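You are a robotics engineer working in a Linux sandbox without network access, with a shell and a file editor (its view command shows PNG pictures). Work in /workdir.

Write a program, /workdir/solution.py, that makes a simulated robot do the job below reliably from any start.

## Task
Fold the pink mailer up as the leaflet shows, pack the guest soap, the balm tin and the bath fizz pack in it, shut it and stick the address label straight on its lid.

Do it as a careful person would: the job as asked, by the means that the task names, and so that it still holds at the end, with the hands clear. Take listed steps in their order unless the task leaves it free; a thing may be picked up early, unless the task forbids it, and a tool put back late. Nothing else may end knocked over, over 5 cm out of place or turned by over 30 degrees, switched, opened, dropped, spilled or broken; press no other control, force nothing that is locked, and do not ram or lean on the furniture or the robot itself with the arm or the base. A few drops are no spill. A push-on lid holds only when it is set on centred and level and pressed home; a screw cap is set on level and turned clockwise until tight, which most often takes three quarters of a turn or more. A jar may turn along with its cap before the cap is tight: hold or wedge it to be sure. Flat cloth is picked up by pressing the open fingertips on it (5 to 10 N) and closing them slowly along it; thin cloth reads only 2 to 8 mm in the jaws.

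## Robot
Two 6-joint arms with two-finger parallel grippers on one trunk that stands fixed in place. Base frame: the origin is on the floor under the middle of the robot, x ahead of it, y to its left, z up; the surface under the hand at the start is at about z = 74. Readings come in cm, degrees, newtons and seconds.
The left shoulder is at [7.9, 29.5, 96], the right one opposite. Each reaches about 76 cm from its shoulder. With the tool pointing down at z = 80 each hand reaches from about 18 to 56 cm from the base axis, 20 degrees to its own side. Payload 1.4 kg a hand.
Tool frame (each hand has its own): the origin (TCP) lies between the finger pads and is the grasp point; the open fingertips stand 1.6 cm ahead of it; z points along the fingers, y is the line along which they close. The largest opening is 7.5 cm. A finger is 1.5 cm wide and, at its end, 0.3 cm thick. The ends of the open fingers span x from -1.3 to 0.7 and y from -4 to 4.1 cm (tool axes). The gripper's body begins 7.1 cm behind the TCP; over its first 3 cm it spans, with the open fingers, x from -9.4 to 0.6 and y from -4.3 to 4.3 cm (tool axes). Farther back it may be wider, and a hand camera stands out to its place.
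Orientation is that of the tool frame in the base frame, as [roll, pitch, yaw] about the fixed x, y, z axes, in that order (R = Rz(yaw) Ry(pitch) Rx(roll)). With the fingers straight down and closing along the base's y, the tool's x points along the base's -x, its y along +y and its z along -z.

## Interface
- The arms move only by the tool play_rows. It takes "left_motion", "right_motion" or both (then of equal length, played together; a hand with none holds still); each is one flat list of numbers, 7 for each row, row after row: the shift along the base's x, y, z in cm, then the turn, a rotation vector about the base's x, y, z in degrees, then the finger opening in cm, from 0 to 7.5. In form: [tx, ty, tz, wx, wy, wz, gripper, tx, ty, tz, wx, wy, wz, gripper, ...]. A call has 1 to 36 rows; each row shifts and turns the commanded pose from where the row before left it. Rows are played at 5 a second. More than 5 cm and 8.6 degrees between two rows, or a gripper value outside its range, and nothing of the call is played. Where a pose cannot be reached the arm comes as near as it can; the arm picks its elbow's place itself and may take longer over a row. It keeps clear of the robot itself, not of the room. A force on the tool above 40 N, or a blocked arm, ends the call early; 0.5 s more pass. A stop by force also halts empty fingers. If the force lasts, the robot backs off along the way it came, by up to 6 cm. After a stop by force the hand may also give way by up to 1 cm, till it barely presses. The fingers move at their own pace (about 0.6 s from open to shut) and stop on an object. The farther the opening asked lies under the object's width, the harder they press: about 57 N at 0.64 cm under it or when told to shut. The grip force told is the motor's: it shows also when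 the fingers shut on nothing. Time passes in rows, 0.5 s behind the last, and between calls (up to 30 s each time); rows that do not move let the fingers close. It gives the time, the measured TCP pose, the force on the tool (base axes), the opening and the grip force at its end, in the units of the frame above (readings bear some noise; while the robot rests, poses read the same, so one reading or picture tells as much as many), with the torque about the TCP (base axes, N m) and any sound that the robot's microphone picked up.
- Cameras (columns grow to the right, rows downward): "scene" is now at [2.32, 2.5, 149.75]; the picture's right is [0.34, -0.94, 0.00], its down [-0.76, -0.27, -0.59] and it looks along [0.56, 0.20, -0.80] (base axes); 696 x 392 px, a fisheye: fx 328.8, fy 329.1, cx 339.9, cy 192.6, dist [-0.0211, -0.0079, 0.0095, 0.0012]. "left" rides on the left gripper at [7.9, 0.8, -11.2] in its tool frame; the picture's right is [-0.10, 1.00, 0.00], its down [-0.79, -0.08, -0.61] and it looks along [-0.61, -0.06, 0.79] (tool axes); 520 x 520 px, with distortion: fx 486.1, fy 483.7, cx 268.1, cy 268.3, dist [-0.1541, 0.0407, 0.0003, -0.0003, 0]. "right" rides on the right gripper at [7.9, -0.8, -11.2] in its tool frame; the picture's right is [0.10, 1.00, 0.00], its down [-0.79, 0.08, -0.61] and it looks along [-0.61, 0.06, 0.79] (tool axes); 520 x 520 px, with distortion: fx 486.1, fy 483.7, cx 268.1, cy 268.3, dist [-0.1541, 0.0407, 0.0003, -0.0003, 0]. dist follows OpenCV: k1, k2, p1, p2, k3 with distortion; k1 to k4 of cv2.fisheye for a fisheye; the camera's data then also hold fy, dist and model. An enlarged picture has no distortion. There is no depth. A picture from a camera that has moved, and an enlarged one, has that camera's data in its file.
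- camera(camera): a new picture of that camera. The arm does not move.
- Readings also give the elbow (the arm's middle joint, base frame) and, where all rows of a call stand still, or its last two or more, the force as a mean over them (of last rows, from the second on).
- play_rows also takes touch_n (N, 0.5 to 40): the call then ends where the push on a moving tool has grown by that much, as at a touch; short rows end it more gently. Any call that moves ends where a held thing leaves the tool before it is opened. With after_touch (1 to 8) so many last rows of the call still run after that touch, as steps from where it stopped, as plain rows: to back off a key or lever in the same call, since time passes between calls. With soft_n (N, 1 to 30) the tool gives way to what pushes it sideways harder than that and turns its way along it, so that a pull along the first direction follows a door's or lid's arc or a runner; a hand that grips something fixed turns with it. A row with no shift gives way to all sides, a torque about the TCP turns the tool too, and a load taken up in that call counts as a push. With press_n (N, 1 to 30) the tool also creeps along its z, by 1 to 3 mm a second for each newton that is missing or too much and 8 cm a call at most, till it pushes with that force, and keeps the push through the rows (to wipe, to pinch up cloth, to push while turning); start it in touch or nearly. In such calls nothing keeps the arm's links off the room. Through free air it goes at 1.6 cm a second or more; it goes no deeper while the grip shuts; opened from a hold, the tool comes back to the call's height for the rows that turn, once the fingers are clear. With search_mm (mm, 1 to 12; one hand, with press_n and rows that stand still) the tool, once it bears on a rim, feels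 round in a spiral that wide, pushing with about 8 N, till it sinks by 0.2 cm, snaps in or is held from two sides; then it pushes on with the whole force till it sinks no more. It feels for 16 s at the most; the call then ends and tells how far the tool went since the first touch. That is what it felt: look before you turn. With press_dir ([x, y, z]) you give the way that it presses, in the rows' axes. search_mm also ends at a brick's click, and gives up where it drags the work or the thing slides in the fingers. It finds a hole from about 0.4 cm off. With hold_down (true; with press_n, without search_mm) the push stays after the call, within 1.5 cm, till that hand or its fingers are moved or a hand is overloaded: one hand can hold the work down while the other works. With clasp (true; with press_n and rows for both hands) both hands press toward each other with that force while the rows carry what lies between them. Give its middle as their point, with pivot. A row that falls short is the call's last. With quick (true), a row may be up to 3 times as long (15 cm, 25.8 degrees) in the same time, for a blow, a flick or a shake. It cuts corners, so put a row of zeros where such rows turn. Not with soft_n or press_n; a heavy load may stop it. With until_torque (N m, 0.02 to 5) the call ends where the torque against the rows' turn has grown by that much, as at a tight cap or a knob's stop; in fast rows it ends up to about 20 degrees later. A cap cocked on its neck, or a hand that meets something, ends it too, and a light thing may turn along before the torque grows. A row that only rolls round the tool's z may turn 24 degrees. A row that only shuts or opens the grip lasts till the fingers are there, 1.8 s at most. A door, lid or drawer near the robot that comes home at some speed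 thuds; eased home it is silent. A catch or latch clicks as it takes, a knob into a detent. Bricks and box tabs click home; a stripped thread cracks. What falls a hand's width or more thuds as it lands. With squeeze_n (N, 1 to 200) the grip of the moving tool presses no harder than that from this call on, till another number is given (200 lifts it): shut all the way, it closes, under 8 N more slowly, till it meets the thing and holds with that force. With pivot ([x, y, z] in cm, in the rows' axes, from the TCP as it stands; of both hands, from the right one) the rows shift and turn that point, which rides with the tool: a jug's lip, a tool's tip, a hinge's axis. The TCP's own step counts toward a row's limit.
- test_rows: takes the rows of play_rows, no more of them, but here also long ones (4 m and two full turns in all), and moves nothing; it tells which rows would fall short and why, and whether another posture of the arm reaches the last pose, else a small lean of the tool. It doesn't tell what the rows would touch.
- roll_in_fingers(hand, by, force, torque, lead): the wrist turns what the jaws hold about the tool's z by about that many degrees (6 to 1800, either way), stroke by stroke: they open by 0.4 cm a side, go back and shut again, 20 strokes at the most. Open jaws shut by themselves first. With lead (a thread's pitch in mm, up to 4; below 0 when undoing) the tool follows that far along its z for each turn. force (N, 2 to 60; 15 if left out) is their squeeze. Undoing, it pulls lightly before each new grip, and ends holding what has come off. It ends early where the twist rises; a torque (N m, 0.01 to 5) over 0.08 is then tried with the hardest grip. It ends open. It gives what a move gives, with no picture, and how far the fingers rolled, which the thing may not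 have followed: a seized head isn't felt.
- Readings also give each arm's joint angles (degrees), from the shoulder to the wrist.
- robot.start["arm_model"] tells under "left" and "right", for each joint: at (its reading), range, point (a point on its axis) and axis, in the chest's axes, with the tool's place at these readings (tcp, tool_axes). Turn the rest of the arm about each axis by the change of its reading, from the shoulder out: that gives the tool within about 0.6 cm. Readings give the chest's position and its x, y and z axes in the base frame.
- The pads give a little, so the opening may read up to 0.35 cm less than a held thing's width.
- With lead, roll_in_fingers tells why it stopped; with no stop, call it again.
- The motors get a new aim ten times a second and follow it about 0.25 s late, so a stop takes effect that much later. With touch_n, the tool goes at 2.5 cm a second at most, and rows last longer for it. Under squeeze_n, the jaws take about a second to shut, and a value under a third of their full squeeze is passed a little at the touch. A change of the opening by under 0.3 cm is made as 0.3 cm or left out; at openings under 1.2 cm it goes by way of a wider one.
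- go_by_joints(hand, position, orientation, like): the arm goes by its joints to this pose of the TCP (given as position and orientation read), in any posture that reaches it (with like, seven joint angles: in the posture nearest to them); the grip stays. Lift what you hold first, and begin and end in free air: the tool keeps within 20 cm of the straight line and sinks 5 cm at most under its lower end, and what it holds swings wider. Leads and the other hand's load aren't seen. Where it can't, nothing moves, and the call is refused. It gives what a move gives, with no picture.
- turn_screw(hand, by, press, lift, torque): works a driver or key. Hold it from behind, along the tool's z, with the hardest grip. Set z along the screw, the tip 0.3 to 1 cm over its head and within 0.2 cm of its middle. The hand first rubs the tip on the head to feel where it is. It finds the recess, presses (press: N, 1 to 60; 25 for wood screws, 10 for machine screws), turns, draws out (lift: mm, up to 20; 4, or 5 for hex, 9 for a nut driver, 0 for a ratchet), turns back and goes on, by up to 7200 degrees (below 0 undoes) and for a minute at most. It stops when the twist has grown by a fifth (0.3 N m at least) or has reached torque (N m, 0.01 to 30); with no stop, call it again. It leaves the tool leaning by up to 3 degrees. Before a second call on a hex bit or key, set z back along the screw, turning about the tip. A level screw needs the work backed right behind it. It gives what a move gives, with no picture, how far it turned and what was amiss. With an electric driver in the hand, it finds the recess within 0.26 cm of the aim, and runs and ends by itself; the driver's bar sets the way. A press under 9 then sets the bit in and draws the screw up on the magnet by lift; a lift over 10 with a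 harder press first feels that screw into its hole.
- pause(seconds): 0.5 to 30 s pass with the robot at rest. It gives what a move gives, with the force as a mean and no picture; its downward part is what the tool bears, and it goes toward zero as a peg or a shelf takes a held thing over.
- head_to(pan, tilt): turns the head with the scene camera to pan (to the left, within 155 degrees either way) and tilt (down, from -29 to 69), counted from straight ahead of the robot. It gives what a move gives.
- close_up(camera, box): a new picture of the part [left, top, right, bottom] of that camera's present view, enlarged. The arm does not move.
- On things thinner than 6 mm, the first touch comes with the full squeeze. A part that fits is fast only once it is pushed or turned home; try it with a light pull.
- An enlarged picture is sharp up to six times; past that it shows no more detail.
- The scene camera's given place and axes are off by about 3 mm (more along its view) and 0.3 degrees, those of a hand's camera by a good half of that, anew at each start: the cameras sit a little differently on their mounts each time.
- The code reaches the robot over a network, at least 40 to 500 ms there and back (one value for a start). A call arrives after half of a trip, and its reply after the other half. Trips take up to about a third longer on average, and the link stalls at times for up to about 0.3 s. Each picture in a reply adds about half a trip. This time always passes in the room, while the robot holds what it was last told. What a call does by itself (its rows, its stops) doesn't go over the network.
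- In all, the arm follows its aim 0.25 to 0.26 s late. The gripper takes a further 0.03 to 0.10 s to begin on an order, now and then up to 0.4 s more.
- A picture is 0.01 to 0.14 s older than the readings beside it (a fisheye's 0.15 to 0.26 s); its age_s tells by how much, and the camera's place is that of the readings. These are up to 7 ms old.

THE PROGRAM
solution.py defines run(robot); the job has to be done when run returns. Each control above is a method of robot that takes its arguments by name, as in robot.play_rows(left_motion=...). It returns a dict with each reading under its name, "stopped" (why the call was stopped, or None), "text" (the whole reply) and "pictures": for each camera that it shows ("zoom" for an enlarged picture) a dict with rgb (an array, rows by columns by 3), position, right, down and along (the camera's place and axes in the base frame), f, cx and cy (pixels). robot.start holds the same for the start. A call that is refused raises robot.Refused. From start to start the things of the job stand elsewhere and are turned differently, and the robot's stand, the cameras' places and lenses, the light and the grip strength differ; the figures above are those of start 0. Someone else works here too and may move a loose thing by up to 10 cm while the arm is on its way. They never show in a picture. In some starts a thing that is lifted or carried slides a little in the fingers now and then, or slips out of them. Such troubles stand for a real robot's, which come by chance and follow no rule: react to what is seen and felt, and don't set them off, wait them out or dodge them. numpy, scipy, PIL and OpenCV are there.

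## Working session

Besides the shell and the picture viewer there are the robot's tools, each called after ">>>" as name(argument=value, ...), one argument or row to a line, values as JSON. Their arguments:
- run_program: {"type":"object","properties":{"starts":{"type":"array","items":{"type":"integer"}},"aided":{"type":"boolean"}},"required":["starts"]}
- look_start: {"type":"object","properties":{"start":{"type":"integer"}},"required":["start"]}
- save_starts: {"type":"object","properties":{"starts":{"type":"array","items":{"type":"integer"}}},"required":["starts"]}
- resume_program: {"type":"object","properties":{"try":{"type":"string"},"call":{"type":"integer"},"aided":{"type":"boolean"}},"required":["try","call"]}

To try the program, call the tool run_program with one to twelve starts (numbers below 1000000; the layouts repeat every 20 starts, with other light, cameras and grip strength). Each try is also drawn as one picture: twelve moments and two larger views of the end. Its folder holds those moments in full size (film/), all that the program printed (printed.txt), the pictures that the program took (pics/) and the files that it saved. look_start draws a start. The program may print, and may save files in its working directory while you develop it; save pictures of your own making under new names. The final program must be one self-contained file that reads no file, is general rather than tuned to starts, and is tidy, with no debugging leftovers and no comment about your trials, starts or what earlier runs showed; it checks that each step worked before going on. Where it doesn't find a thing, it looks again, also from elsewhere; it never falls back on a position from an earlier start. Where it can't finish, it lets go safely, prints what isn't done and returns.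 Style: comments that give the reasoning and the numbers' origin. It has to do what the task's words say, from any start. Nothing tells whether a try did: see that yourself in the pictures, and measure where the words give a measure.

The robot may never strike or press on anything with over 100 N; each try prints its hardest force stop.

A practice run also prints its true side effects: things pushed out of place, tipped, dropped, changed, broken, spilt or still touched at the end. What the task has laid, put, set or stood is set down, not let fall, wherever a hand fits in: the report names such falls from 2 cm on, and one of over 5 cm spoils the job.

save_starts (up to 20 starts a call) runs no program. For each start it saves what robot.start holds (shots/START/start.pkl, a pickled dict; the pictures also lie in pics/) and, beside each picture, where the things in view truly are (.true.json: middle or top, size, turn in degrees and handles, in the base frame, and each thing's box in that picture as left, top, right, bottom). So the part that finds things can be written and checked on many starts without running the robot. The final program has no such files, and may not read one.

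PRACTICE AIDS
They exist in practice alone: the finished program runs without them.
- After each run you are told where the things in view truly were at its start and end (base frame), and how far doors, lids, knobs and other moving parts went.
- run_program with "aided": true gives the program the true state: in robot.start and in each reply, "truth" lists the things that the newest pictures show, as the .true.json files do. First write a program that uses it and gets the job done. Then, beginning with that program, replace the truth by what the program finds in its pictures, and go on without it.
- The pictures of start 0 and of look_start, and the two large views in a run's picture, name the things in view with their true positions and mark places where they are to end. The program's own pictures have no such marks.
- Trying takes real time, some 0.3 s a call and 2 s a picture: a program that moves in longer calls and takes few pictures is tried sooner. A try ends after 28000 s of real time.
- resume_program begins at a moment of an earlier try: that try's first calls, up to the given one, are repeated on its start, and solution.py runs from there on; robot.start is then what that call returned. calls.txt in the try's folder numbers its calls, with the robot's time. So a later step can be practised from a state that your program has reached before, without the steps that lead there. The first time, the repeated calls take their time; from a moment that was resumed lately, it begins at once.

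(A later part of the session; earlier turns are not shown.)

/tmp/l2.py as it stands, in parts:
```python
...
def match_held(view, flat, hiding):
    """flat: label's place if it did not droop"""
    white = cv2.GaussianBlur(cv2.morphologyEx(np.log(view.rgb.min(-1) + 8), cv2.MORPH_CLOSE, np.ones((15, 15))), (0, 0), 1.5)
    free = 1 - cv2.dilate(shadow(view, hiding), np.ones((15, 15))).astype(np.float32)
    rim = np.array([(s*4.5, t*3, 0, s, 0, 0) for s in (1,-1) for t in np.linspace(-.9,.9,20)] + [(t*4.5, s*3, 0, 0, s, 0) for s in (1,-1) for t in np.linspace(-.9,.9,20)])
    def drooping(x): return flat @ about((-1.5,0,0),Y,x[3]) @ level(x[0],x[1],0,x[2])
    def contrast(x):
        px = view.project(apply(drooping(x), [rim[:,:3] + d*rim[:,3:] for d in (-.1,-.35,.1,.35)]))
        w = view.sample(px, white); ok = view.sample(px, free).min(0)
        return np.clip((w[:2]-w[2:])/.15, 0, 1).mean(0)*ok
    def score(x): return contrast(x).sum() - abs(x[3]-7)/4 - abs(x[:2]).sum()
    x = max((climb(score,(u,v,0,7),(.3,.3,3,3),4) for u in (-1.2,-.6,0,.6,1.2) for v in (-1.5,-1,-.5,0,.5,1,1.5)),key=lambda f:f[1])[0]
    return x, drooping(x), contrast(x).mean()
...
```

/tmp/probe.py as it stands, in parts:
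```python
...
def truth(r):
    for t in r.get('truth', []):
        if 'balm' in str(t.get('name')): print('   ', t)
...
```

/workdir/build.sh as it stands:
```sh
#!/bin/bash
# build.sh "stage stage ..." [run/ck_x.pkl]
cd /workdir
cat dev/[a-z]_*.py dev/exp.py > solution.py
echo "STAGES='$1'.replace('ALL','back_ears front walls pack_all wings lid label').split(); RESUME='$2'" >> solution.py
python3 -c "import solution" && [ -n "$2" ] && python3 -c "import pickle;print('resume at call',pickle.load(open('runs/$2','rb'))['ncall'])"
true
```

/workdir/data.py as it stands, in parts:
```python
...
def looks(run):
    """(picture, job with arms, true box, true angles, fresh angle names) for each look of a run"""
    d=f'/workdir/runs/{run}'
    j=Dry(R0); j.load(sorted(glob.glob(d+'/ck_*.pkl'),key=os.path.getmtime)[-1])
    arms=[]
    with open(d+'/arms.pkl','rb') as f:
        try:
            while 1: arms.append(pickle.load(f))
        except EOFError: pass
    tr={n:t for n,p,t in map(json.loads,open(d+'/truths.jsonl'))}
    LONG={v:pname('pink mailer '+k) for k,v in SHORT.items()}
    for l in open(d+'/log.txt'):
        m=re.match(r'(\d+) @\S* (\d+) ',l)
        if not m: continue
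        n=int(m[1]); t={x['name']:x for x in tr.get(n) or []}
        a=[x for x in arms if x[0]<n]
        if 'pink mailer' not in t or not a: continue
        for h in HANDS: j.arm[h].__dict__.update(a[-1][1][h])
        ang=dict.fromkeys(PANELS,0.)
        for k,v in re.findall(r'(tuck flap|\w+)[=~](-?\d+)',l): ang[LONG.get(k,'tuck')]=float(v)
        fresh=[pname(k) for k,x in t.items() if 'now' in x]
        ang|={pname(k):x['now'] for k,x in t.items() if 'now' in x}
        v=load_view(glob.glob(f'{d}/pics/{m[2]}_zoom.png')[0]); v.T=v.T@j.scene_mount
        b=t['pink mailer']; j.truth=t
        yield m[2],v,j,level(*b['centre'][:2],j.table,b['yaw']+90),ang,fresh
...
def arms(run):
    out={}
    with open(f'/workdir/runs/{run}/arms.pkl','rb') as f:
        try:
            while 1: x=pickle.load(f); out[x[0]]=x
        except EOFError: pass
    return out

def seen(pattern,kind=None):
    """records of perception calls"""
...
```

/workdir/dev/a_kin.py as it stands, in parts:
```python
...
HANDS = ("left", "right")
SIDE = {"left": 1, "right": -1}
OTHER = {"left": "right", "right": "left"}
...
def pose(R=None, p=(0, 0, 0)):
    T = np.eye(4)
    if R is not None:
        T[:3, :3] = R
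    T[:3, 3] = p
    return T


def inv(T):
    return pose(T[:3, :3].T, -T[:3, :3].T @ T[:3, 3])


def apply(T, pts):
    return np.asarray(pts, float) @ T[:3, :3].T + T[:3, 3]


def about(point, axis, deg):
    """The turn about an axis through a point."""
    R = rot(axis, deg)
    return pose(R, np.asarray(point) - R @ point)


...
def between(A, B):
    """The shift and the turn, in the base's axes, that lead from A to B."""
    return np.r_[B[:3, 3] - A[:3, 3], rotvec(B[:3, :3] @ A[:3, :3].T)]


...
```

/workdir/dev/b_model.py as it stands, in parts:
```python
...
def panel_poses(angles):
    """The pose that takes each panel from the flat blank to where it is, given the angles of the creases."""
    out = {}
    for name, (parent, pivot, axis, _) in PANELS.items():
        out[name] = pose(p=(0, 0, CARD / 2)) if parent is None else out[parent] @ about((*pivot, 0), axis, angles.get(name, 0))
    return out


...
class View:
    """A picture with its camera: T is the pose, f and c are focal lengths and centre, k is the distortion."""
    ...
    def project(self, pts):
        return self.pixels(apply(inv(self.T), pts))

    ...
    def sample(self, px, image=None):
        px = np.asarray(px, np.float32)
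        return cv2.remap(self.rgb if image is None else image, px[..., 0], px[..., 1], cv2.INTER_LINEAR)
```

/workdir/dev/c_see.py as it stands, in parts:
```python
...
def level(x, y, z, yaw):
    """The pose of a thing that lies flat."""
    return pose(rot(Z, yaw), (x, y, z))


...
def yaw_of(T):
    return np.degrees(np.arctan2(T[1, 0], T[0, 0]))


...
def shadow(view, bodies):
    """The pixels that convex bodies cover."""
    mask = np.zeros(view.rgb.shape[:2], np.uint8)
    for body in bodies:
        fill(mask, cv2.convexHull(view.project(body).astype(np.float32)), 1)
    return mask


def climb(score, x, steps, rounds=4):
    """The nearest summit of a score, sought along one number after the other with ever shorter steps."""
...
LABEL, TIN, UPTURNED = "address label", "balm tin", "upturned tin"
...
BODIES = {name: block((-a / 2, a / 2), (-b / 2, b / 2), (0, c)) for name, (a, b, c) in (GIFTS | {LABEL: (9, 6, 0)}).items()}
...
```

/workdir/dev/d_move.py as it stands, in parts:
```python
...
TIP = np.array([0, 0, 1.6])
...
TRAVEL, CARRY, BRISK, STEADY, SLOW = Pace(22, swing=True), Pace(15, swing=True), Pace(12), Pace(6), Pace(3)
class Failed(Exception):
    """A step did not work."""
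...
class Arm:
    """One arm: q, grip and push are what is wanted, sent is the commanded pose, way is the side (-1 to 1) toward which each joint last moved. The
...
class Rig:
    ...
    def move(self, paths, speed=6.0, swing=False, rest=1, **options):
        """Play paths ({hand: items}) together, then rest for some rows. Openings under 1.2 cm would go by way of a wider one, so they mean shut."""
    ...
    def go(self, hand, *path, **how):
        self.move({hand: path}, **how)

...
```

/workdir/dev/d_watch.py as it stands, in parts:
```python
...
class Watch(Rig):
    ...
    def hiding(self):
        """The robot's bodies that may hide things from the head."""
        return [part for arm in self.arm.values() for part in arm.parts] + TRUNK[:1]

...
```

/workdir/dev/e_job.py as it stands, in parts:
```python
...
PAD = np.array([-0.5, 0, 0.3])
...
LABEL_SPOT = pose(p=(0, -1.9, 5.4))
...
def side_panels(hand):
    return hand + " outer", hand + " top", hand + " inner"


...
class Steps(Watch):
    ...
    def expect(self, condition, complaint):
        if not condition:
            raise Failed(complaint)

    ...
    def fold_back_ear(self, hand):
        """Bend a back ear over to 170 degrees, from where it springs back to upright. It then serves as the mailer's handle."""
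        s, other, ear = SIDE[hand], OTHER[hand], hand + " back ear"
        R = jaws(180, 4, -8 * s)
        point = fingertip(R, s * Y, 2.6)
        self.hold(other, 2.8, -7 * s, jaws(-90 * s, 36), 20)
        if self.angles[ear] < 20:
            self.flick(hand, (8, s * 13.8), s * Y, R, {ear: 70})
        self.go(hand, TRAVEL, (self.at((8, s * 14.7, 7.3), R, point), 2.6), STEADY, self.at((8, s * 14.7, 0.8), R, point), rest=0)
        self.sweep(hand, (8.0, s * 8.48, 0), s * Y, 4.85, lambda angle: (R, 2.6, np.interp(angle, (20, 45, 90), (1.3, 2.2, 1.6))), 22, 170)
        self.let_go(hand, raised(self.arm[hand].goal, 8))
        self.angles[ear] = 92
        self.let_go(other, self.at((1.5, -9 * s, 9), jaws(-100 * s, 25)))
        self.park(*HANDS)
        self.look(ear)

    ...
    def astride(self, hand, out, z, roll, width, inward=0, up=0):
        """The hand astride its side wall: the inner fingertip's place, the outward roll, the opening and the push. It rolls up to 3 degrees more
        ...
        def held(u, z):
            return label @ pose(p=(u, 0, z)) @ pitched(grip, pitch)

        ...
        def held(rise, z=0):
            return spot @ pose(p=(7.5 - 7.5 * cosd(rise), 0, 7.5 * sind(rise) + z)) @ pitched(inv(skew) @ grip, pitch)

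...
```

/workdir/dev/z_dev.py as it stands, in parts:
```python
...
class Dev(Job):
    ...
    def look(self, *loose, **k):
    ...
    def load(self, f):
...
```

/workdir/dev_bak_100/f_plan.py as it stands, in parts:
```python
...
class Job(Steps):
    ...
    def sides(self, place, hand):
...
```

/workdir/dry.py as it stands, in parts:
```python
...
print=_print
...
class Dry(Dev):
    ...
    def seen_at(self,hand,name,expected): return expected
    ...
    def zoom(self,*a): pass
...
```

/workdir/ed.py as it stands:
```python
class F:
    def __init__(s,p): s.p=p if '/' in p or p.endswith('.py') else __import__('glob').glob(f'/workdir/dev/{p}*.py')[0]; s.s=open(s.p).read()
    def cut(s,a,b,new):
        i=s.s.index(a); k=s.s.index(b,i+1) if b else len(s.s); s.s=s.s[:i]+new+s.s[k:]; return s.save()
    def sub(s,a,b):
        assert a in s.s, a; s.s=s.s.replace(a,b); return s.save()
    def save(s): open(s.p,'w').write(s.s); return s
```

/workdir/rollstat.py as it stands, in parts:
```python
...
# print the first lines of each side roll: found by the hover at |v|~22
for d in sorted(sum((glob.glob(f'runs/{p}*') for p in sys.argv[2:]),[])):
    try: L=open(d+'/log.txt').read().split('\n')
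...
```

```bash
cd /workdir && sed -i 's/climb(score,(u,v,0,7)/climb(score,np.r_[u,v,0,7]/' /tmp/l2.py && python3 /tmp/l2.py
```

```text
50 [ 0.4 -0.2  2.2  6.6] 0.78 [0.2 0.  0.1] | 55 [ 0.3 -0.1  1.1  5.5] 0.80 [0.2 0.2 1.4] | 56 [ 0.5 -0.4  0.8  6.6] 0.74 [-0.   0.1  0.9] | 57 [-0.1  0.2  1.1  7. ] 0.76 [ 0.  -0.1 -0.7] | 60 [0.2 0.1 0.4 5.5] 0.81 [-0.  -0.  -0.5] | 61 [ 0.9 -0.8  0.   7. ] 0.78 [ 0.2  0.1 -0. ] | 63 [ 0.1 -1.4  2.2  6.6] 0.76 [ 0.1 -0.2  1.2] | 64 [0.2 0.2 0.  5.9] 0.80 [ 0.1 -0.1  0.1] | 65 [ 0.   0.2 -0.8  5.5] 0.81 [-0.  -0.1  0.3] | 66 [-1.  -0.3  0.8  6.6] 0.81 [-0.5  0.1 -1.1] | 67 [ 0.2 -0.2  1.1  7. ] 0.76 [ 0.1 -0.   1.2] | 68 [0.7 0.5 1.9 8.5] 0.74 [ 0.7 -0.   1.1] | 69 [0.3 0.  6.8 5.9] 0.81 [ 0.  -0.1  2.3] | 72 [-0.  -0.2  0.   5.9] 0.79 [-0.1  0.2  0.7] | 74 [-0.3  0.2 -1.1  5.5] 0.81 [-0.1  0.1 -1.3] | 231 [ 0.3  0.5 -1.9  4.4] 0.73 [-0.  0.  0.] | 237 [0.3 0.1 0.4 7. ] 0.77 [ 0.2 -0.  -0.9] | 227 [-0.  -0.2  3.4  6.2] 0.76 [-0.1 -0.1  2.5] | 246 [-0.3 -1.3 -4.9  7. ] 0.84 [-0.5 -0.1 -1.3] | 62 [ 0.2 -0.1  1.9  5.5] 0.77 [ 0.2 -0.2  2.2] | 70 [ 0.3 -0.5  2.6  6.6] 0.77 [-0.1  0.8  2.4] | 71 [ 0.2  0.5 -1.5  5.9] 0.83 [0.1 0.  0.5] | 73 [-0.6  0.5  0.   5.9] 0.81 [-0.   0.1 -0.8] | 75 [-0.9  0.7  0.4  7. ] 0.77 [-0.4 -0.  -0.9] | 76 [ 0.  -0.1  1.1  4.4] 0.79 [-0.3  0.1  0.6] | 78 [-0.5 -0.  -0.8  6.2] 0.80 [-0.2 -0.1 -1.4] | 82 [0.3 0.2 0.8 5.5] 0.82 [ 0.1 -0.   1. ] | 77 [-0.  -0.   1.5  6.2] 0.81 [-0.3 -0.1  0.9] | 79 [-0.2  0.6  0.   5.5] 0.82 [0.1 0.  0.2] | 80 [0.2 0.  0.8 5.5] 0.81 [-0.   0.1  1.1] | 81 [ 0.6 -0.5  1.5  7. ] 0.77 [ 0.2 -0.   0.3] | 84 [0.5 0.5 0.4 6.6] 0.78 [ 0.3 -0.   0.6] | 85 [ 0.9  0.3 -1.1  5.1] 0.85 [ 0.4  0.  -0. ] | 87 [-0.1  0.   0.   5.5] 0.80 [-0.3  0.1  0. ] | 88 [-0.3  0.3  0.8  5.5] 0.80 [ 0.  -0.2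 -0.4] | 
0.2705729007720947
[-0.08  0.03 -0.32  0.17  0.02  0.09  0.01  0.01  0.35]
[0.27 0.52 1.45 0.39 0.2  0.97 0.24 0.17 1.06]
[0.62 1.3  4.58 1.51 0.84 2.05 0.72 0.82 2.17]
```

View /workdir/pics/m.png

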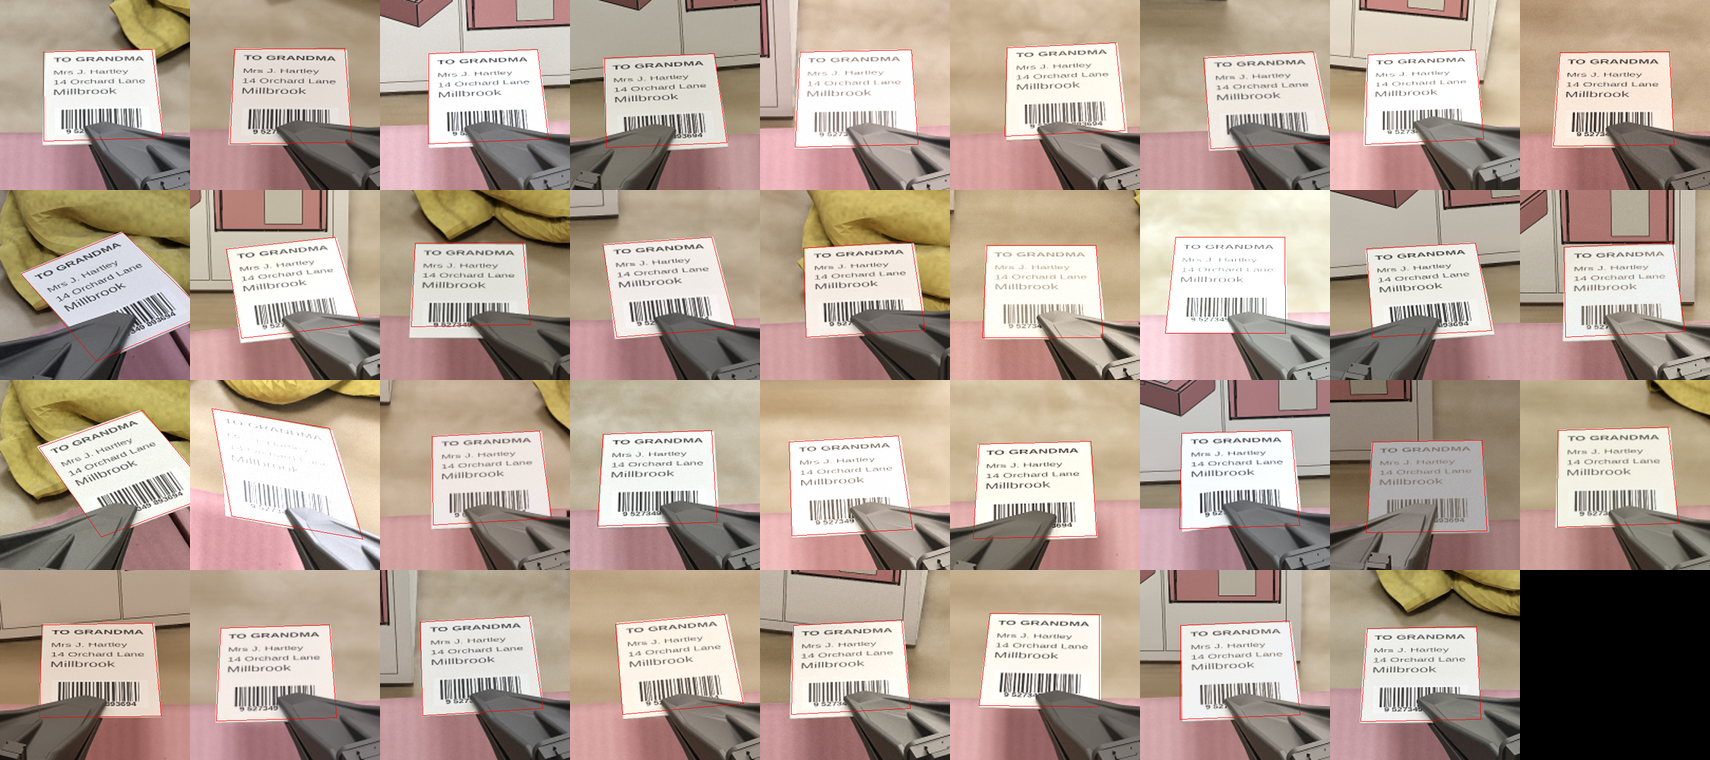

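```bash
cd /workdir && cp -r dev dev_bak_142 && cat >> dev/c_see.py <<'E'


def match_held_label(view, flat, hiding):
    """How a held label is shifted and turned from its place if it were flat, and the share of its rim that is seen. It may hang before the pale
    leaflet, so it is told by being whiter just inside its rim than just outside. It droops by about 5 degrees."""
    square = np.ones((15, 15))
    white = cv2.GaussianBlur(cv2.morphologyEx(np.log(view.rgb.min(-1) + 8), cv2.MORPH_CLOSE, square), (0, 0), 1.5)
    free = 1 - cv2.dilate(shadow(view, hiding), square).astype(np.float32)
    out = np.repeat([X, Y, -X, -Y], 20, axis=0)
    rim = (out + np.cross(Z, out) * np.tile(np.linspace(-0.9, 0.9, 20), 4)[:, None]) * BODIES[LABEL].max(0)

    def contrast(x):
        place = flat @ about((-1.5, 0, 0), Y, 5 + x[3]) @ level(x[0], x[1], 0, x[2])
        px = view.project(apply(place, [rim + far * out for far in (-0.1, -0.35, 0.1, 0.35)]))
        inside, outside = np.split(view.sample(px, white), 2)
        return (np.clip((inside - outside) / 0.15, 0, 1) * view.sample(px, free).min(0)).mean()

    def score(x):
        return contrast(x) - abs(x) @ (0.012, 0.012, 0, 0.002)

    starts = product(np.linspace(-1.8, 1.8, 7), np.linspace(-2, 2, 9), (-12, 0, 12), [0])
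    x = max((climb(score, np.array(start), (0.3, 0.3, 3, 3)) for start in starts), key=lambda found: found[1])[0]
    return level(x[0], x[1], 0, x[2]), contrast(x)
E
PYTHONPATH=. python3 - <<'E'
from ed import F
F('e_').sub('''        arm, skew, low = self.arm["right"], np.eye(4), np.interp''','''        arm, low = self.arm["right"], np.interp''').sub('''        # The label droops by about 7 degrees.
        expected = arm.now @ inv(grip) @ about((-1.5, 0, 0), Y, 7)
        if (seen := self.seen_at("scene", LABEL, expected)) is not None:
            skew = inv(expected) @ seen
        elif self.seen_at("scene", LABEL, self.places[LABEL]) is not None:
            self.label_held = None
            raise Failed("the label has stayed on its feeder")
''','''''').sub('''        spot = self.box @ LABEL_SPOT
''','''        spot, skew = self.box @ LABEL_SPOT, self.label_skew(arm.now @ inv(grip))
''')
F('d_watch').sub('''    def survey(self):''','''    def label_skew(self, expected):
        """How the label sits in the fingers."""
        skew, share = match_held_label(self.zoom(expected[:3, 3], 9), expected, self.hiding())
        print('   confirm', self.ncall, 'held', between(np.eye(4), skew)[[0, 1, 5]].round(1), round(share, 2))  #dev
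        if share > 0.45:
            return skew
        if self.seen_at("scene", LABEL, self.places[LABEL]) is not None:
            self.label_held = None
            raise Failed("the label has stayed on its feeder")
        return np.eye(4)

    def survey(self):''')
F('f_').sub('''    def grasp(self, hand, what, thinnest''','''    def label_skew(self, expected):
        return np.eye(4)

    def grasp(self, hand, what, thinnest''')
E
grep -n "seen_at" dry.py dev/*.py | cut -c1-140
cat > /tmp/l3.py <<'E'
exec(open('/workdir/data.py').read())
import types
E=[]
for d in pickle.load(open('/tmp/held.pkl','rb')):
    s=types.SimpleNamespace(**d); v=View.__new__(View); v.__dict__.update(s.view)
    flat=s.guess@about((-1.5,0,0),Y,-7); t0=time.time()
    T,c=match_held_label(v,flat,s.k['hiding']); t=time.time()-t0
    L=s.truth['address label']; tr=apply(inv(s.tbox),L['centre']); ty=L['yaw']+90-yaw_of(s.tbox)
    B=inv(s.box)@s.guess@T; E.append(np.r_[(B[:3,3]-tr)[:2],yaw_of(B)-ty,c,t, match_held_label(v,pose(p=(0,8,0))@flat,s.k['hiding'])[1]])
E=np.array(E); print(E.mean(0),E.std(0),E.min(0),E.max(0),sep='\n')
E
./build.sh "prepare x_v ALL"; python3 /tmp/l3.py
```

```text
dry.py:19:    def seen_at(self,hand,name,expected): return expected
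dev/d_watch.py:79:    def seen_at(self, camera, name, expected):
dev/d_watch.py:93:        place = self.seen_at(camera, name, expected)
dev/d_watch.py:104:        if self.seen_at("scene", LABEL, self.places[LABEL]) is not None:
dev/exp.py:32:    j.seen_at('scene',LABEL,j.arm['right'].now @ inv(g)@about((-1.5, 0, 0), Y, 7))
dev/f_plan.py:344:        if (place := self.seen_at("scene", LABEL, self.box @ LABEL_SPOT)) is None:
dev/f_plan.py:346:            place = self.seen_at("left", LABEL, self.box @ LABEL_SPOT)
dev/f_plan.py:417:    def seen_at(self, camera, name, expected):
dev/z_dev.py:86:    def seen_at(self, hand, name, expected):
dev/z_dev.py:87:        T = Job.seen_at(self, hand, name, expected); print('   confirm', self.ncall, name.split()[1], T if T is None else be
[-0.12  0.01  0.06  0.8   1.53  0.31]
[0.18 0.18 0.89 0.02 0.16 0.15]
[-0.55 -0.19 -1.71  0.73  1.27  0.12]
[0.35 0.91 1.92 0.84 2.05 0.82]
```

```bash
cd /workdir && cat > staystat.py <<'E'
import re,sys,glob,pickle
exec(open('/workdir/data.py').read())
for d in sorted(sum((glob.glob(f'runs/{p}*') for p in sys.argv[1:]),[])):
    try: L=open(d+'/log.txt').read().split('\n'); A=arms(d[5:])
    except: continue
    for n,r in A.items():
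        hs=[h for h in HANDS if abs(r[1][h]['push'][2]+8)<.01 and r[1][h]['push'][5]<-1]
        if hs and n+1 not in A and max(A)>n:
            h=hs[0]; nxt=min(k for k in A if k>n); a=Arm.__new__(Arm); a.__dict__.update(r[1][h])
            # the grip, two calls before
            g=A[n-2]; b=Arm.__new__(Arm); b.__dict__.update(g[1][h]); ear=h+' back ear'
            def on(box,wall,now): return apply(inv(box@panel_poses({'back':wall,ear:90})[ear])@now,PAD)
            k=max(k for k in A if k<n and A[k][1][h]['grip']>1)+1; g=A[k]; b.__dict__.update(g[1][h])
            p0=on(g[2],g[3]['angles']['back'],b.now); p1=on(A[nxt][2],A[nxt][3]['angles']['back'],a.now)
            hinge=(5.65,8.48*SIDE[h],0)
            print(d[5:].replace('_start','/'),f"{A[nxt][3]['angles']['back']:.0f} {p1[1]-p0[1]:.1f} {apply(inv(r[2])@A[nxt][2],hinge)[0]-5.65:.1f}",end=' | '); break
E
python3 staystat.py 12 13 14; echo; python3 - <<'E'
import glob,re
# widths and squeezes at the end of the roll and at the first light squeeze
for d in sorted(glob.glob('/workdir/runs/1[34]*')):
    try: L=open(d+'/log.txt').read().split('\n')
    except: continue
    for i,l in enumerate(L):
        m=re.match(r'(\d+) ([lr])\[ *(-?[\d.]+) +(-?[\d.]+) +(-?[\d.]+) *\]',l)
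        if m and abs(abs(float(m[4]))-22)<.8 and abs(float(m[5])-2.3)<.9 and abs(float(m[3]))<1.5:
            W=[tuple(map(float,w.groups())) for x in L[i+6:i+22] if (w:=re.search(r' w([\d.]+)/(\d+)',x))]
            k=next((k for k,w in enumerate(W) if w[1]>5),None)
            print(W[k] if k else None,end='')
E
```

```text
120/21 83 -0.1 -0.2 | 120/23 38 0.8 -0.9 | 120/25 88 -0.1 0.1 | 120/31 88 0.3 0.1 | 120/33 88 0.0 -0.1 | 120/35 88 -0.0 0.0 | 120/37 86 0.1 -0.3 | 120/38 88 -0.1 0.2 | 120/39 88 -0.1 0.2 | 133/50 88 0.0 0.2 | 133/55 86 -0.1 0.0 | 133/56 90 -0.4 0.6 | 133/57 90 -0.2 0.3 | 134/60 88 -0.1 -0.4 | 134/61 88 0.1 -0.2 | 134/63 90 -0.7 0.0 | 134/64 86 -0.5 0.5 | 134/65 85 -0.2 0.3 | 134/66 88 0.1 -0.1 | 134/67 88 0.1 -0.2 | 134/68 88 0.1 -0.2 | 134/69 88 0.1 -0.2 | 134/72 88 0.2 -0.2 | 134/74 85 -0.2 0.0 | 140/231 88 0.2 0.5 | 140/237 88 0.0 -0.4 | 140/246 88 0.3 -0.6 | 141/227 88 0.1 -0.1 | 141/246 90 0.4 0.4 | 141/62 90 0.1 0.1 | 141/70 89 0.2 -0.2 | 141/71 90 -0.1 -0.3 | 141/73 88 0.1 -0.3 | 141/75 86 0.1 -0.1 | 141/76 88 -0.4 0.6 | 141/78 89 -0.2 0.8 | 141/82 88 -0.1 -0.6 | 142/77 87 0.1 -0.2 | 142/79 88 -0.1 -0.7 | 142/80 85 -0.2 -0.2 | 142/81 88 -0.2 -0.4 | 142/83 86 -1.0 1.5 | 142/84 89 -0.6 0.5 | 142/85 88 -0.2 -0.3 | 142/86 78 -0.6 0.4 | 142/87 89 0.2 0.3 | 142/88 86 -0.1 0.1 | 
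(2.1, 10.0)(2.1, 12.0)(2.1, 14.0)(2.2, 8.0)(2.1, 10.0)(2.1, 10.0)(2.0, 8.0)(2.0, 7.0)(2.1, 9.0)(2.1, 7.0)(2.1, 10.0)(2.2, 8.0)(2.2, 10.0)(2.1, 8.0)(2.2, 9.0)(2.1, 9.0)(1.9, 10.0)(2.1, 9.0)(2.2, 12.0)(2.0, 9.0)(2.1, 7.0)(2.3, 7.0)(2.1, 12.0)(2.1, 11.0)(2.2, 8.0)(2.2, 8.0)(2.3, 10.0)(2.1, 12.0)(2.1, 10.0)(2.0, 10.0)(2.2, 8.0)(1.7, 8.0)(2.1, 8.0)(2.1, 8.0)(2.1, 8.0)(2.2, 9.0)(2.2, 8.0)(2.2, 8.0)(2.2, 10.0)(2.0, 11.0)(2.1, 10.0)(2.1, 9.0)(0.2, 51.0)(2.3, 8.0)(2.1, 9.0)(2.1, 8.0)(2.1, 11.0)(2.1, 9.0)(2.1, 12.0)(2.1, 11.0)(1.9, 12.0)(2.0, 10.0)(2.1, 11.0)(2.2, 8.0)(2.2, 9.0)(2.2, 8.0)(2.1, 10.0)(2.1, 10.0)(2.1, 9.0)(2.1, 10.0)(2.1, 8.0)(2.2, 9.0)(2.2, 8.0)(2.1, 10.0)(1.0, 13.0)(2.1, 11.0)(2.1, 10.0)(2.2, 9.0)(2.2, 7.0)(0.2, 56.0)(2.1, 9.0)(2.2, 10.0)(2.0, 9.0)(2.2, 11.0)
```

```bash
cd /workdir && python3 rollstat.py 2 11 12 13 14 | awk '{print $NF}' | cut -d, -f1 | sort -n | uniq -c | tail -8 | tr '\n' ' '; PYTHONPATH=. python3 - <<'E'
from ed import F
F('d_watch').sub('share > 0.45','share > 0.6')
F('e_').sub('''        self.look("back")
        self.expect(not stay or self.angles["back"] > 76, "the ear has turned in the fingers")
''','''        expected = apply(self.box, corner)
        self.look("back")
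        slip = apply(inv(self.box), expected)[0] - corner[0]
        self.expect(not stay or self.angles["back"] > 81 and abs(slip) < 1.1, "the ear has slipped in the fingers")
''').sub('''        start, wall, ear, arm = self.box, self.angles["back"], hand + " back ear", self.arm[hand]
''','''        start, wall, ear, arm = self.box, self.angles["back"], hand + " back ear", self.arm[hand]
        corner = 5.65, 8.48 * SIDE[hand], 0
''').sub('about((5.65, 8.48 * SIDE[hand], 0), Z, swing','about(corner, Z, swing').sub('''        held = inv(self.box) @ self.arm[hand].now
        way = (self.box @ pose(p=-turn / 15 * X) @ about((5.65, 0, 0), Y, turn) @ held for turn in range(9, 46, 9))
''','''        held, turns = inv(self.box) @ self.arm[hand].now, np.linspace(0, self.angles["back"] - 43, 6)[1:]
        way = (self.box @ pose(p=-turn / 15 * X) @ about((5.65, 0, 0), Y, turn) @ held for turn in turns)
''').sub('''        self.box = self.box @ pose(p=-3 * X)
''','''        self.box = self.box @ pose(p=-turns[-1] / 15 * X)
''').cut('''        creases. The marks are arguments of astride''','''        marks = np.array(marks + [(4.7, 4, 12''','''        creases. The marks are arguments of astride. After a vain try the side stands half open, and is either still straight or curled."""
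        s, other, step = SIDE[hand], OTHER[hand], partial(self.astride, hand)
        arm, holder = self.arm[hand], self.arm[other]
        held, before, (outer, top, inner) = holder.goal, holder.now, [self.angles[name] for name in side_panels(hand)]
        self.angles.update(zip(side_panels(hand), (49, 51, 61)))
        marks = [(17.6, 1.9, 28, 0, 1, 1.2), (15.5, 4.2, 28, 0, 1.3, 1.1), (12.5, 6.8, 25, 2, 1.4, 0.4), (9.6, 7.8, 22, 4, 2.5, -0.3),
                 (7.2, 8, 20, 5, 3, -1.5), (5.4, 7.2, 18, 5.2, 2.2, -2.6), (4.7, 5.7, 15, 5, 1.2, -3.2)]
        if outer < 25:
            self.go(hand, TRAVEL, step(21.5, 8, 15, 0), BRISK, step(22, 2.5, 25, 0))
            self.go(other, self.box @ about((0, -9 * s, 0), X, 8 * s) @ inv(self.box) @ held)
            self.go(hand, step(20.5, 1.7, 28, 0), step(18.3, 1.7, 28, 0))
            self.move({other: [held], hand: [step(18, 1.7, 28, 0, 1.5, 0.5)]})
            self.expect(s * apply(inv(self.box) @ arm.now, TIP + arm.push[3:])[1] < 19.6, "the finger has not got under the side")
            self.box = pose(p=(holder.now - before)[:3, 3] * (1, 1, 0)) @ self.box
        elif top + inner < 70:
            self.go(hand, TRAVEL, step(19, 12, 20, 0), BRISK, step(18, 4, 28, 0))
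            del marks[0]
        else:
            self.go(hand, TRAVEL, step(13, 12, 25, 5), BRISK, step(12, 5.8, 35, 5))
            marks = [(11, 5.8, 35, 5, 1, 0), (7.3, 6.4, 35, 5.2, 2, -0.3), (5, 6.1, 29, 5.2, 2.3, -1.3), (4.7, 5.4, 20, 5, 1.2, -3.2)]
''').sub('''apply(self.arm[hand].now, TIP)[2] < self.table + 3.5, "the inner''','''apply(arm.now, TIP)[2] < self.table + 3.5 and arm.squeeze < 8, "the inner''').sub('''self.expect(arm.width > 0.5, "the side wall is not''','''self.expect(0.5 < arm.width < 3, "the side wall is not''').sub('''        self.expect(self.rolled or self.angles["front"] > 79, "the front wall leans out")
''','''        for wall in ("front", "back"):
            self.expect(self.rolled or self.angles[wall] > 79, f"the {wall} wall leans out")
''')
F('f_').sub('''        loose = *side_panels(hand), "front"
''','''        loose = side_panels(hand) + (() if self.rolled else ("front", "back"))
''').sub('''*sides["left"], *sides["right"]), tries=3)''','''*sides["left"], *sides["right"]), tries=5)''')
E
grep -n -A30 "def roll_over" dev/e_job.py | tail -9; sed -n 90,128p dev/z_dev.py; sed -n 10,25p dry.py; ls runs/142_start83/*.pkl
```

```text
     25 18.7      34 18.8      29 18.9      13 19.0       9 19.1       4 19.2       1 19.3       1 19.8 376-        marks = np.array(marks + [(4.7, 4, 12, 4.5, 0.3, -3.5), (5.4, 2.6, 7, 3.7, -0.3, -3.5), (6.2, 1.8, 1, 2.9, -0.8, -3.3)])
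377-        self.follow(hand, [step(*(a + t * (b - a))) for a, b in zip(marks, marks[1:]) for t in np.linspace(0.125, 1, 8)], stride=2.5, limit=2)
378-        self.expect(apply(arm.now, TIP)[2] < self.table + 3.5 and arm.squeeze < 8, "the inner wall has not gone down")
379-
380-    def seat_tabs(self, hand):
381-        """The slots have only 1 mm of play. A light squeeze brings the tabs over them, and the pads, sliding down the wall, drag them in.
382-        Where they jam on the base before that, a hard squeeze forces them on, and the next round finds the crease easier."""
383-        arm, step, clicks = self.arm[hand], partial(self.astride, hand), self.clicks
384-        for _ in range(4):
    def save(self, tag):
        pickle.dump({k: v for k, v in self.__dict__.items() if k not in ('robot', 'arm', 'scene')} | {'_arm': {h: a.__dict__ for h, a in self.arm.items()}, '_scene': self.scene.__dict__}, open(f'ck_{tag}.pkl', 'wb'))
        print(f'== {tag} done: call {self.ncall} t {self.t}'); self.worst.clear()
    def load(self, f):
        d = pickle.load(open(f, 'rb'))
        for h, a in d.pop('_arm').items(): self.arm[h].__dict__.update(a); self.arm[h].push = np.r_[self.arm[h].push, 0, 0, 0][:6]
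        self.scene = View.__new__(View); self.scene.__dict__.update(d.pop('_scene'))
        self.__dict__.update(d)
        if hasattr(self.arm['left'], 'give'):
            from types import SimpleNamespace as NS
            c = pickle.load(open('/workdir/cal.pkl', 'rb'))[int(re.search(r'start(\d+)', f)[1])]
            for a in self.arm.values(): del a.give
            D = self.adjust(c['blank'], NS(**c['above'], view=NS(T=c['above']['T'])), [(self.arm[h], q, w, o, NS(**s)) for h, q, w, o, s in c['sights']]) @ inv(c['blank'])
            self.box = D @ self.box; self.places = {k: D @ T for k, T in self.places.items()}; self.__dict__.pop('e0', 0)
            for h, a in self.arm.items(): a.q = ik(h, a.now)[0]

def run(robot):
    j = JOB[0] = Dev(robot)
    if RESUME: j.load('/workdir/runs/' + RESUME)
    try:
        for st in STAGES:
            name, *args = st.split(':'); j.stage = st
            globals()[name](j, *args) if name.startswith('x_') else getattr(j, name)(*args)
            j.save(st.replace(':', '_'))
    except Exception:
        import traceback; L = traceback.format_exc().splitlines(); print(L[-1], *[l.split()[-1] for l in L if l.startswith('  File')][1:])
        if j.box is not None: j.snap('fail')
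    robot.head_to(pan=150, tilt=0)

VS = {}
def V(value, lo, hi):
    import sys; f = sys._getframe(1)
    return VS.setdefault((f.f_code.co_name, f.f_lineno, f.f_lasti), [value, lo, hi])[0]

def _load(self):
    lag = ik(self.hand, self.sent)[0] - self.q_read - self.bias - self.friction * self.way
    J = jacobian(self.hand, self.q_read, TIP + self.push[3:])[:3].T
    return np.linalg.lstsq(J / (STIFFNESS * self.friction)[:, None], lag / self.friction, rcond=None)[0]
Arm.load = _load
        self.ncall+=1; self.clicks+=1
        if name=='play_rows': self.t+=.7+len(kw.get('left_motion',kw.get('right_motion')))/35
        for a in self.arm.values(): a.q_read=a.q; a.width=6.7 if a.grip==0 and a.push[2]<-10 else a.grip
        return {'stopped':None,'text':''}
    def snap(self,*a,**k): pass
    def expect(self,*a): pass
    def is_shut(self): return self.angles["lid"]>83
    def look(self,*a,**k): return 0
    def find(self,name): return self.note(name,self.places[name])
    def seen_at(self,hand,name,expected): return expected
    def grasp(self,hand,what,a,b,**k): self.go(hand,a)
    def survey(self):
        for name in BODIES:
            t=self.truth[name]; self.note(name,level(*t['centre'][:2],81.5 if name==LABEL else 74.8,t['yaw']+90*('soap' in name or name==LABEL)))
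        a,b=(self.places[n][:3,3] for n in ('guest soap','bath fizz pack'))
        self.things['board']=apply(level(*(a+b)[:2]/2,74,np.degrees(np.arctan2(*(a-b)[1::-1]))),BOARD)
runs/142_start83/arms.pkl
runs/142_start83/ck_back_ears.pkl
runs/142_start83/ck_front.pkl
runs/142_start83/ck_prepare.pkl
runs/142_start83/ck_x_v.pkl
runs/142_start83/seen.pkl
```

```bash
cd /workdir && sed -i 's/^    def seen_at(self,hand,name,expected): return expected/&\n    def label_skew(self,e): return np.eye(4)/' dry.py && ./build.sh "prepare x_v ALL" && python3 dry.py ALL 11 | tail -2 && ./build.sh "walls" 142_start83/ck_front.pkl; python3 -c "import pickle;print(pickle.load(open('runs/142_start86/ck_front.pkl','rb'))['ncall'])"
```

```text
   lid t=577 card=-0.5[2, 3]@230 joint=9.8[3]@229
   label t=643 cmd hands=1.2[3, 1]@246 card=0.2[2, 3]@246 stuff=0.9[1, 0]@240
resume at call 178
186
```

>>> resume_program(
  try="142_start83",
  call=178,
  aided=true,
)

```text
start 83: the program ran to its end; ended at 571 s after 84 calls; force stops 0; side effects: gift box left side is still touched; gift box left inner is still touched; picture: runs/143_start83/film.png
truly, at the start (base frame, cm): pink mailer middle [40.3, 3.2, 74.1], turned -57.0 degrees; guest soap middle [41.5, 27.7, 75.9], turned -25.0 degrees; pink mailer inside top [40.7, 3.4, 74.3], turned -57.0 degrees; balm tin middle [44.8, 34.8, 75.8], turned -25.0 degrees; bath fizz pack middle [48.1, 41.9, 76.0], turned -25.0 degrees; address label middle [40.2, -42.4, 81.5], turned -69.0 degrees; pink mailer front wall middle [33.4, -1.3, 74.1], turned to 0.0 degrees (shut 90.0, open 0.0); pink mailer right front ear middle [39.5, -10.5, 74.1], turned to -0.0 degrees (shut 90.0, open 0.0); pink mailer left front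 ear middle [27.5, 7.9, 74.1], turned to -0.0 degrees (shut 90.0, open 0.0); pink mailer left inner wall middle [30.8, 17.8, 74.1], turned to 0.0 degrees (shut 90.0, open 0.0); pink mailer left wall top middle [32.4, 15.3, 74.1], turned to 0.0 degrees (shut 90.0, open 0.0); pink mailer left outer wall middle [34.0, 12.8, 74.1], turned to -0.0 degrees (shut 90.0, open 0.0); pink mailer right outer wall middle [46.7, -6.4, 74.1], turned to -0.0 degrees (shut 90.0, open 0.0); pink mailer left back ear middle [41.2, 16.8, 74.1], turned to 0.0 degrees (shut 90.0, open 0.0); pink mailer right wall top middle [48.3, -8.9, 74.1], turned to 0.0 degrees (shut 90.0, open 0.0); pink mailer right inner wall middle [49.9, -11.4, 74.1], turned to 0.0 degrees (shut 90.0, open 0.0)
truly, at the end (base frame, cm): pink mailer middle [41.7, 0.8, 74.1], turned -93.0 degrees; guest soap middle [41.5, 27.7, 75.9], turned -25.0 degrees; pink mailer inside top [42.1, 0.8, 74.3], turned -93.0 degrees; balm tin middle [44.8, 34.8, 75.8], turned -25.0 degrees; bath fizz pack middle [48.1, 41.9, 76.0], turned -25.0 degrees; address label middle [40.2, -42.4, 81.5], turned -69.0 degrees; pink mailer left outer wall middle [42.2, 9.6, 76.8], turned to 90.4 degrees (shut 90.0, open 0.0); pink mailer left inner wall middle [42.2, 9.0, 76.9], turned to 99.2 degrees (shut 90.0, open 0.0); pink mailer left front ear middle [39.0, 9.5, 76.7], turned to 89.9 degrees (shut 90.0, open 0.0); pink mailer left wall top middle [42.2, 9.2, 79.5], turned to 81.3 degrees (shut 90.0, open 0.0); pink mailer left back ear middle [45.5, 9.1, 76.7], turned to 89.9 degrees (shut 90.0, open 0.0); pink mailer front wall middle [36.0, 1.1, 76.8], turned to 88.3 degrees (shut 90.0, open 0.0); pink mailer back wall middle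 [47.5, 0.5, 76.8], turned to 88.4 degrees (shut 90.0, open 0.0); pink mailer left lid wing middle [48.2, 10.1, 85.1], turned to 0.0 degrees (shut 90.0, open 0.0); pink mailer lid middle [47.7, 0.5, 84.9], turned to 0.1 degrees (shut 90.0, open 0.0); pink mailer right inner wall middle [41.3, -7.3, 76.9], turned to 97.6 degrees (shut 90.0, open 0.0)
truly, parts that move: pink mailer front wall turns from 90 (shut) to 0 (open) degrees: 0 at the start, 0 to 144.3 on the way, 88.3 at the end; pink mailer right front ear turns from 90 (shut) to 0 (open) degrees: -0 at the start, -22.3 to 170.9 on the way, 89.5 at the end; pink mailer left front ear turns from 90 (shut) to 0 (open) degrees: -0 at the start, -22.3 to 163.8 on the way, 89.9 at the end; pink mailer left inner wall turns from 90 (shut) to 0 (open) degrees: 0 at the start, -0.4 to 103.5 on the way, 99.2 at the end; pink mailer left wall top turns from 90 (shut) to 0 (open) degrees: 0 at the start, -0.6 to 98.2 on the way, 81.3 at the end; pink mailer left outer wall turns from 90 (shut) to 0 (open) degrees: -0 at the start, -1.5 to 90.5 on the way, 90.4 at the end; pink mailer right outer wall turns from 90 (shut) to 0 (open) degrees: -0 at the start, -0.9 to 90.5 on the way, 89.5 at the end; pink mailer left back ear turns from 90 (shut) to 0 (open) degrees: 0 at the start, 0 to 166.5 on the way, 89.9 at the end
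```

```bash
cd /workdir && grep Mishap runs/143_start83/log.txt; ./P 143_start83 191 212 | cut -c1-150; ./build.sh "walls" 142_start86/ck_front.pkl
```

```text
Mishap while trying to roll the first side: the ear has slipped in the fingers.
191 r[ 4.7 -7.9 2.9] e[-0.4 0.2 -0. ] f[ 3.1 0.3 -2.7] w0.2/58 box[ 2.7 -0. 0.9] 6/9 B=79 RBe=95
192 r[ 2.2 -8.2 3.6] e[0.6 0.2 0.5] f[-0.7 0.3 -7.5] w0.2/58 box[2.4 0.2 0.8] -3/8 F=87 RBe=87 RFe=74
   SEE 193 [0.7 0.1 0.4] back:80>87
193 @ 232 box[-0.4 -0.3 0.8] -1/8
194 r[ 0.4 -8.5 5.4] e[-0.2 0.2 0. ] f[ 0.1 -1.1 2.5] w0.2/58 box[-2.4 0.5 1.2] -3/4 B=43 F=85 RBe=81
195 r[ 3.4 -8.4 11.3] e[ 0.1 0.1 -0.1] f[-0.1 -0.4 0.6] w2.2/0 box[0.5 0.6 0.1] -3/0 B=39
196 r[-16.8 -45.5 22.4] e[-0.3 0.2 0.1] f[-0. 0. 1.9] w2.2/0 box[0.5 0.6 0.1] -3/0
   SEE 197 [-0.2 -0.1 -0.1] left outer:1>6
197 @ 237 box[ 0.6 -0.1 0.1] -0/0
198 r[ 5.4 -8.3 8.2] e[-0.1 0.1 -0.1] f[-0. -0.7 1.4] w3.4/0 box[ 0.6 -0.1 0.1] -0/0
199 @ 239 box[ 0.6 -0.1 0.1] -0/0
200 r[ 5.1 -8.1 4. ] e[-0.2 0.3 0.2] f[ 0.7 -0.9 1.1] w3.4/0 box[ 0.6 -0.1 0. ] -0/0
201 r[ 5.1 -8.3 4.1] e[-0.1 0.2 0.2] f[ 0.4 -0.4 0.1] w0.2/58 box[0.5 0.4 0.1] 1/0 RBe=90
202 r[ 2.1 -8.1 3.2] e[-0.2 0.1 0. ] f[ 1.1 0.1 -0.6] w0.2/58 box[0.6 0.1 1. ] 4/10 B=80 RBe=93
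203 r[ 0.8 -8.5 2.3] e[-0.8 -0.3 -1.1] f[ 1.1 -0.5 -8.1] w0.2/58 box[1.3 0.4 0. ] -5/0 B=90 F=87 RBe=84 RFe=53
   SEE 204 [ 0.1 -0.1  0.4] right front ear:53>87
204 @ 245 box[ 0.3 -0.1 0. ] -1/0
   SEE 205 [-0.  -0.1  0.6] right front ear:53>87
205 @ 246 box[ 0.4 -0.1 0. ] -1/0
206 l[-0.8 22. 2.2] e[-0.7 -0. -0.3] f[0.6 0.2 1.2] w0.0/44 box[ 0.4 -0.1 0. ] -1/0
207 r[ 0.3 -9.9 2.3] e[-1.1 -0.6 -1.1] f[ 10.7 4. -18.8] w0.2/58 box[ 0.3 -0.5 0.8] -3/5 RBe=82 Ro=5
208 l[-0.4 19.6 0.9] e[-0.3 1.3 -0.8] f[ 0.6 -2.9 -0.1] w0.0/44 box[ 0.4 -0.6 0.8] -3/5
209 l[-0.4 19. 1. ] e[-0.3 1. -0.7] f[-0.3 -3.3 1.6] w0.0/44 r[ 0.8 -9.7 2.3] e[-0.6 -0.9 -1.1] f[-5.1 -1.1 -0.2] w0.2/58 box[ 0.9 -1. 0. ] -2/0 Li=4 
210 l[-0.1 19. 1.7] e[ 0. 1.7 -0.5] f[ 2.9 -6.6 -3.6] w0.0/44 box[ 0.9 -0.7 0. ] -3/0 Li=8 Lt=9
211 l[ 0.8 15.6 5.2] e[0.9 0.1 1. ] f[-2.4 -1.6 3.6] w0.0/44 box[ 1.2 -0.9 0.1] -4/0 Li=23 Lt=39
212 l[ 0.7 12.6 7.5] e[ 0.8 -0.3 1.1] f[-0.9 -1. 0.1] w1.7/0 box[ 1.2 -0.9 0.1] -4/0 Li=20 Lo=32 Lt=44
resume at call 186
```

>>> resume_program(
  try="142_start86",
  call=186,
  aided=true,
)

```text
start 86: the program ran to its end; ended at 638 s after 82 calls; force stops 0; side effects: gift box left side is still touched; gift box left inner is still touched; picture: runs/144_start86/film.png
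truly, at the start (base frame, cm): pink mailer middle [23.5, 8.1, 74.1], turned -57.0 degrees; guest soap middle [22.4, 47.4, 75.9], turned -150.0 degrees; pink mailer inside top [23.8, 8.3, 74.3], turned -57.0 degrees; balm tin middle [26.3, 40.7, 75.8], turned -150.0 degrees; bath fizz pack middle [30.3, 34.0, 76.0], turned -150.0 degrees; address label middle [23.6, -27.4, 81.5], turned -115.0 degrees; pink mailer right outer wall middle [29.8, -1.6, 74.1], turned to -0.0 degrees (shut 90.0, open 0.0); pink mailer right wall top middle [31.4, -4.1, 74.1], turned to 0.0 degrees (shut 90.0, open 0.0); pink mailer right back ear middle [36.3, 3.3, 74.1], turned to 0.0 degrees (shut 90.0, open 0.0); pink mailer right front ear middle [22.6, -5.6, 74.1], turned to -0.0 degrees (shut 90.0, open 0.0); pink mailer back wall middle [30.5, 12.6, 74.1], turned to -0.0 degrees (shut 90.0, open 0.0); pink mailer front wall middle [16.6, 3.5, 74.1], turned to 0.0 degrees (shut 90.0, open 0.0); pink mailer right inner wall middle [33.0, -6.6, 74.1], turned to 0.0 degrees (shut 90.0, open 0.0); pink mailer right lid wing middle [42.6, 9.0, 74.1], turned to 0.0 degrees (shut 90.0, open 0.0); pink mailer lid middle [37.3, 17.0, 74.1], turned to -0.0 degrees (shut 90.0, open 0.0); pink mailer left outer wall middle [17.2, 17.7, 74.1], turned to -0.0 degrees (shut 90.0, open 0.0)
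truly, at the end (base frame, cm): pink mailer middle [42.2, 6.2, 74.1], turned -90.0 degrees; guest soap middle [22.4, 47.4, 75.9], turned -150.0 degrees; pink mailer inside top [42.6, 6.2, 74.3], turned -90.0 degrees; balm tin middle [26.3, 40.7, 75.8], turned -150.0 degrees; bath fizz pack middle [30.3, 34.0, 76.0], turned -150.0 degrees; pink mailer left outer wall middle [42.1, 15.0, 76.8], turned to 90.4 degrees (shut 90.0, open 0.0); pink mailer left inner wall middle [42.1, 14.3, 76.9], turned to 97.6 degrees (shut 90.0, open 0.0); pink mailer left front ear middle [38.9, 14.6, 76.7], turned to 89.8 degrees (shut 90.0, open 0.0); pink mailer left back ear middle [45.3, 14.7, 76.7], turned to 89.8 degrees (shut 90.0, open 0.0); pink mailer front wall middle [36.4, 6.1, 76.8], turned to 88.6 degrees (shut 90.0, open 0.0); pink mailer back wall middle [47.9, 6.2, 76.8], turned to 88.6 degrees (shut 90.0, open 0.0); pink mailer left lid wing middle [48.0, 15.8, 85.1], turned to 0.1 degrees (shut 90.0, open 0.0); pink mailer lid middle [48.1, 6.2, 84.9], turned to -0.1 degrees (shut 90.0, open 0.0); pink mailer right inner wall middle [42.2, -2.0, 76.9], turned to 97.6 degrees (shut 90.0, open 0.0); pink mailer right front ear middle [39.0, -2.4, 76.7], turned to 89.5 degrees (shut 90.0, open 0.0); pink mailer right wall top middle [42.2, -2.4, 79.5], turned to 81.5 degrees (shut 90.0, open 0.0)
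truly, parts that move: pink mailer right outer wall turns from 90 (shut) to 0 (open) degrees: -0 at the start, -0 to 90.5 on the way, 89.5 at the end; pink mailer right wall top turns from 90 (shut) to 0 (open) degrees: 0 at the start, -0.1 to 99.4 on the way, 81.5 at the end; pink mailer right back ear turns from 90 (shut) to 0 (open) degrees: 0 at the start, 0 to 172 on the way, 89.5 at the end; pink mailer right front ear turns from 90 (shut) to 0 (open) degrees: -0 at the start, -51.9 to 169.2 on the way, 89.5 at the end; pink mailer back wall turns from 90 (shut) to 0 (open) degrees: -0 at the start, -0 to 89 on the way, 88.6 at the end; pink mailer front wall turns from 90 (shut) to 0 (open) degrees: 0 at the start, 0 to 152.9 on the way, 88.6 at the end; pink mailer right inner wall turns from 90 (shut) to 0 (open) degrees: 0 at the start, 0 to 107.7 on the way, 97.6 at the end; pink mailer right lid wing turns from 90 (shut) to 0 (open) degrees: 0 at the start, 0 to 0 on the way, -0 at the end
```

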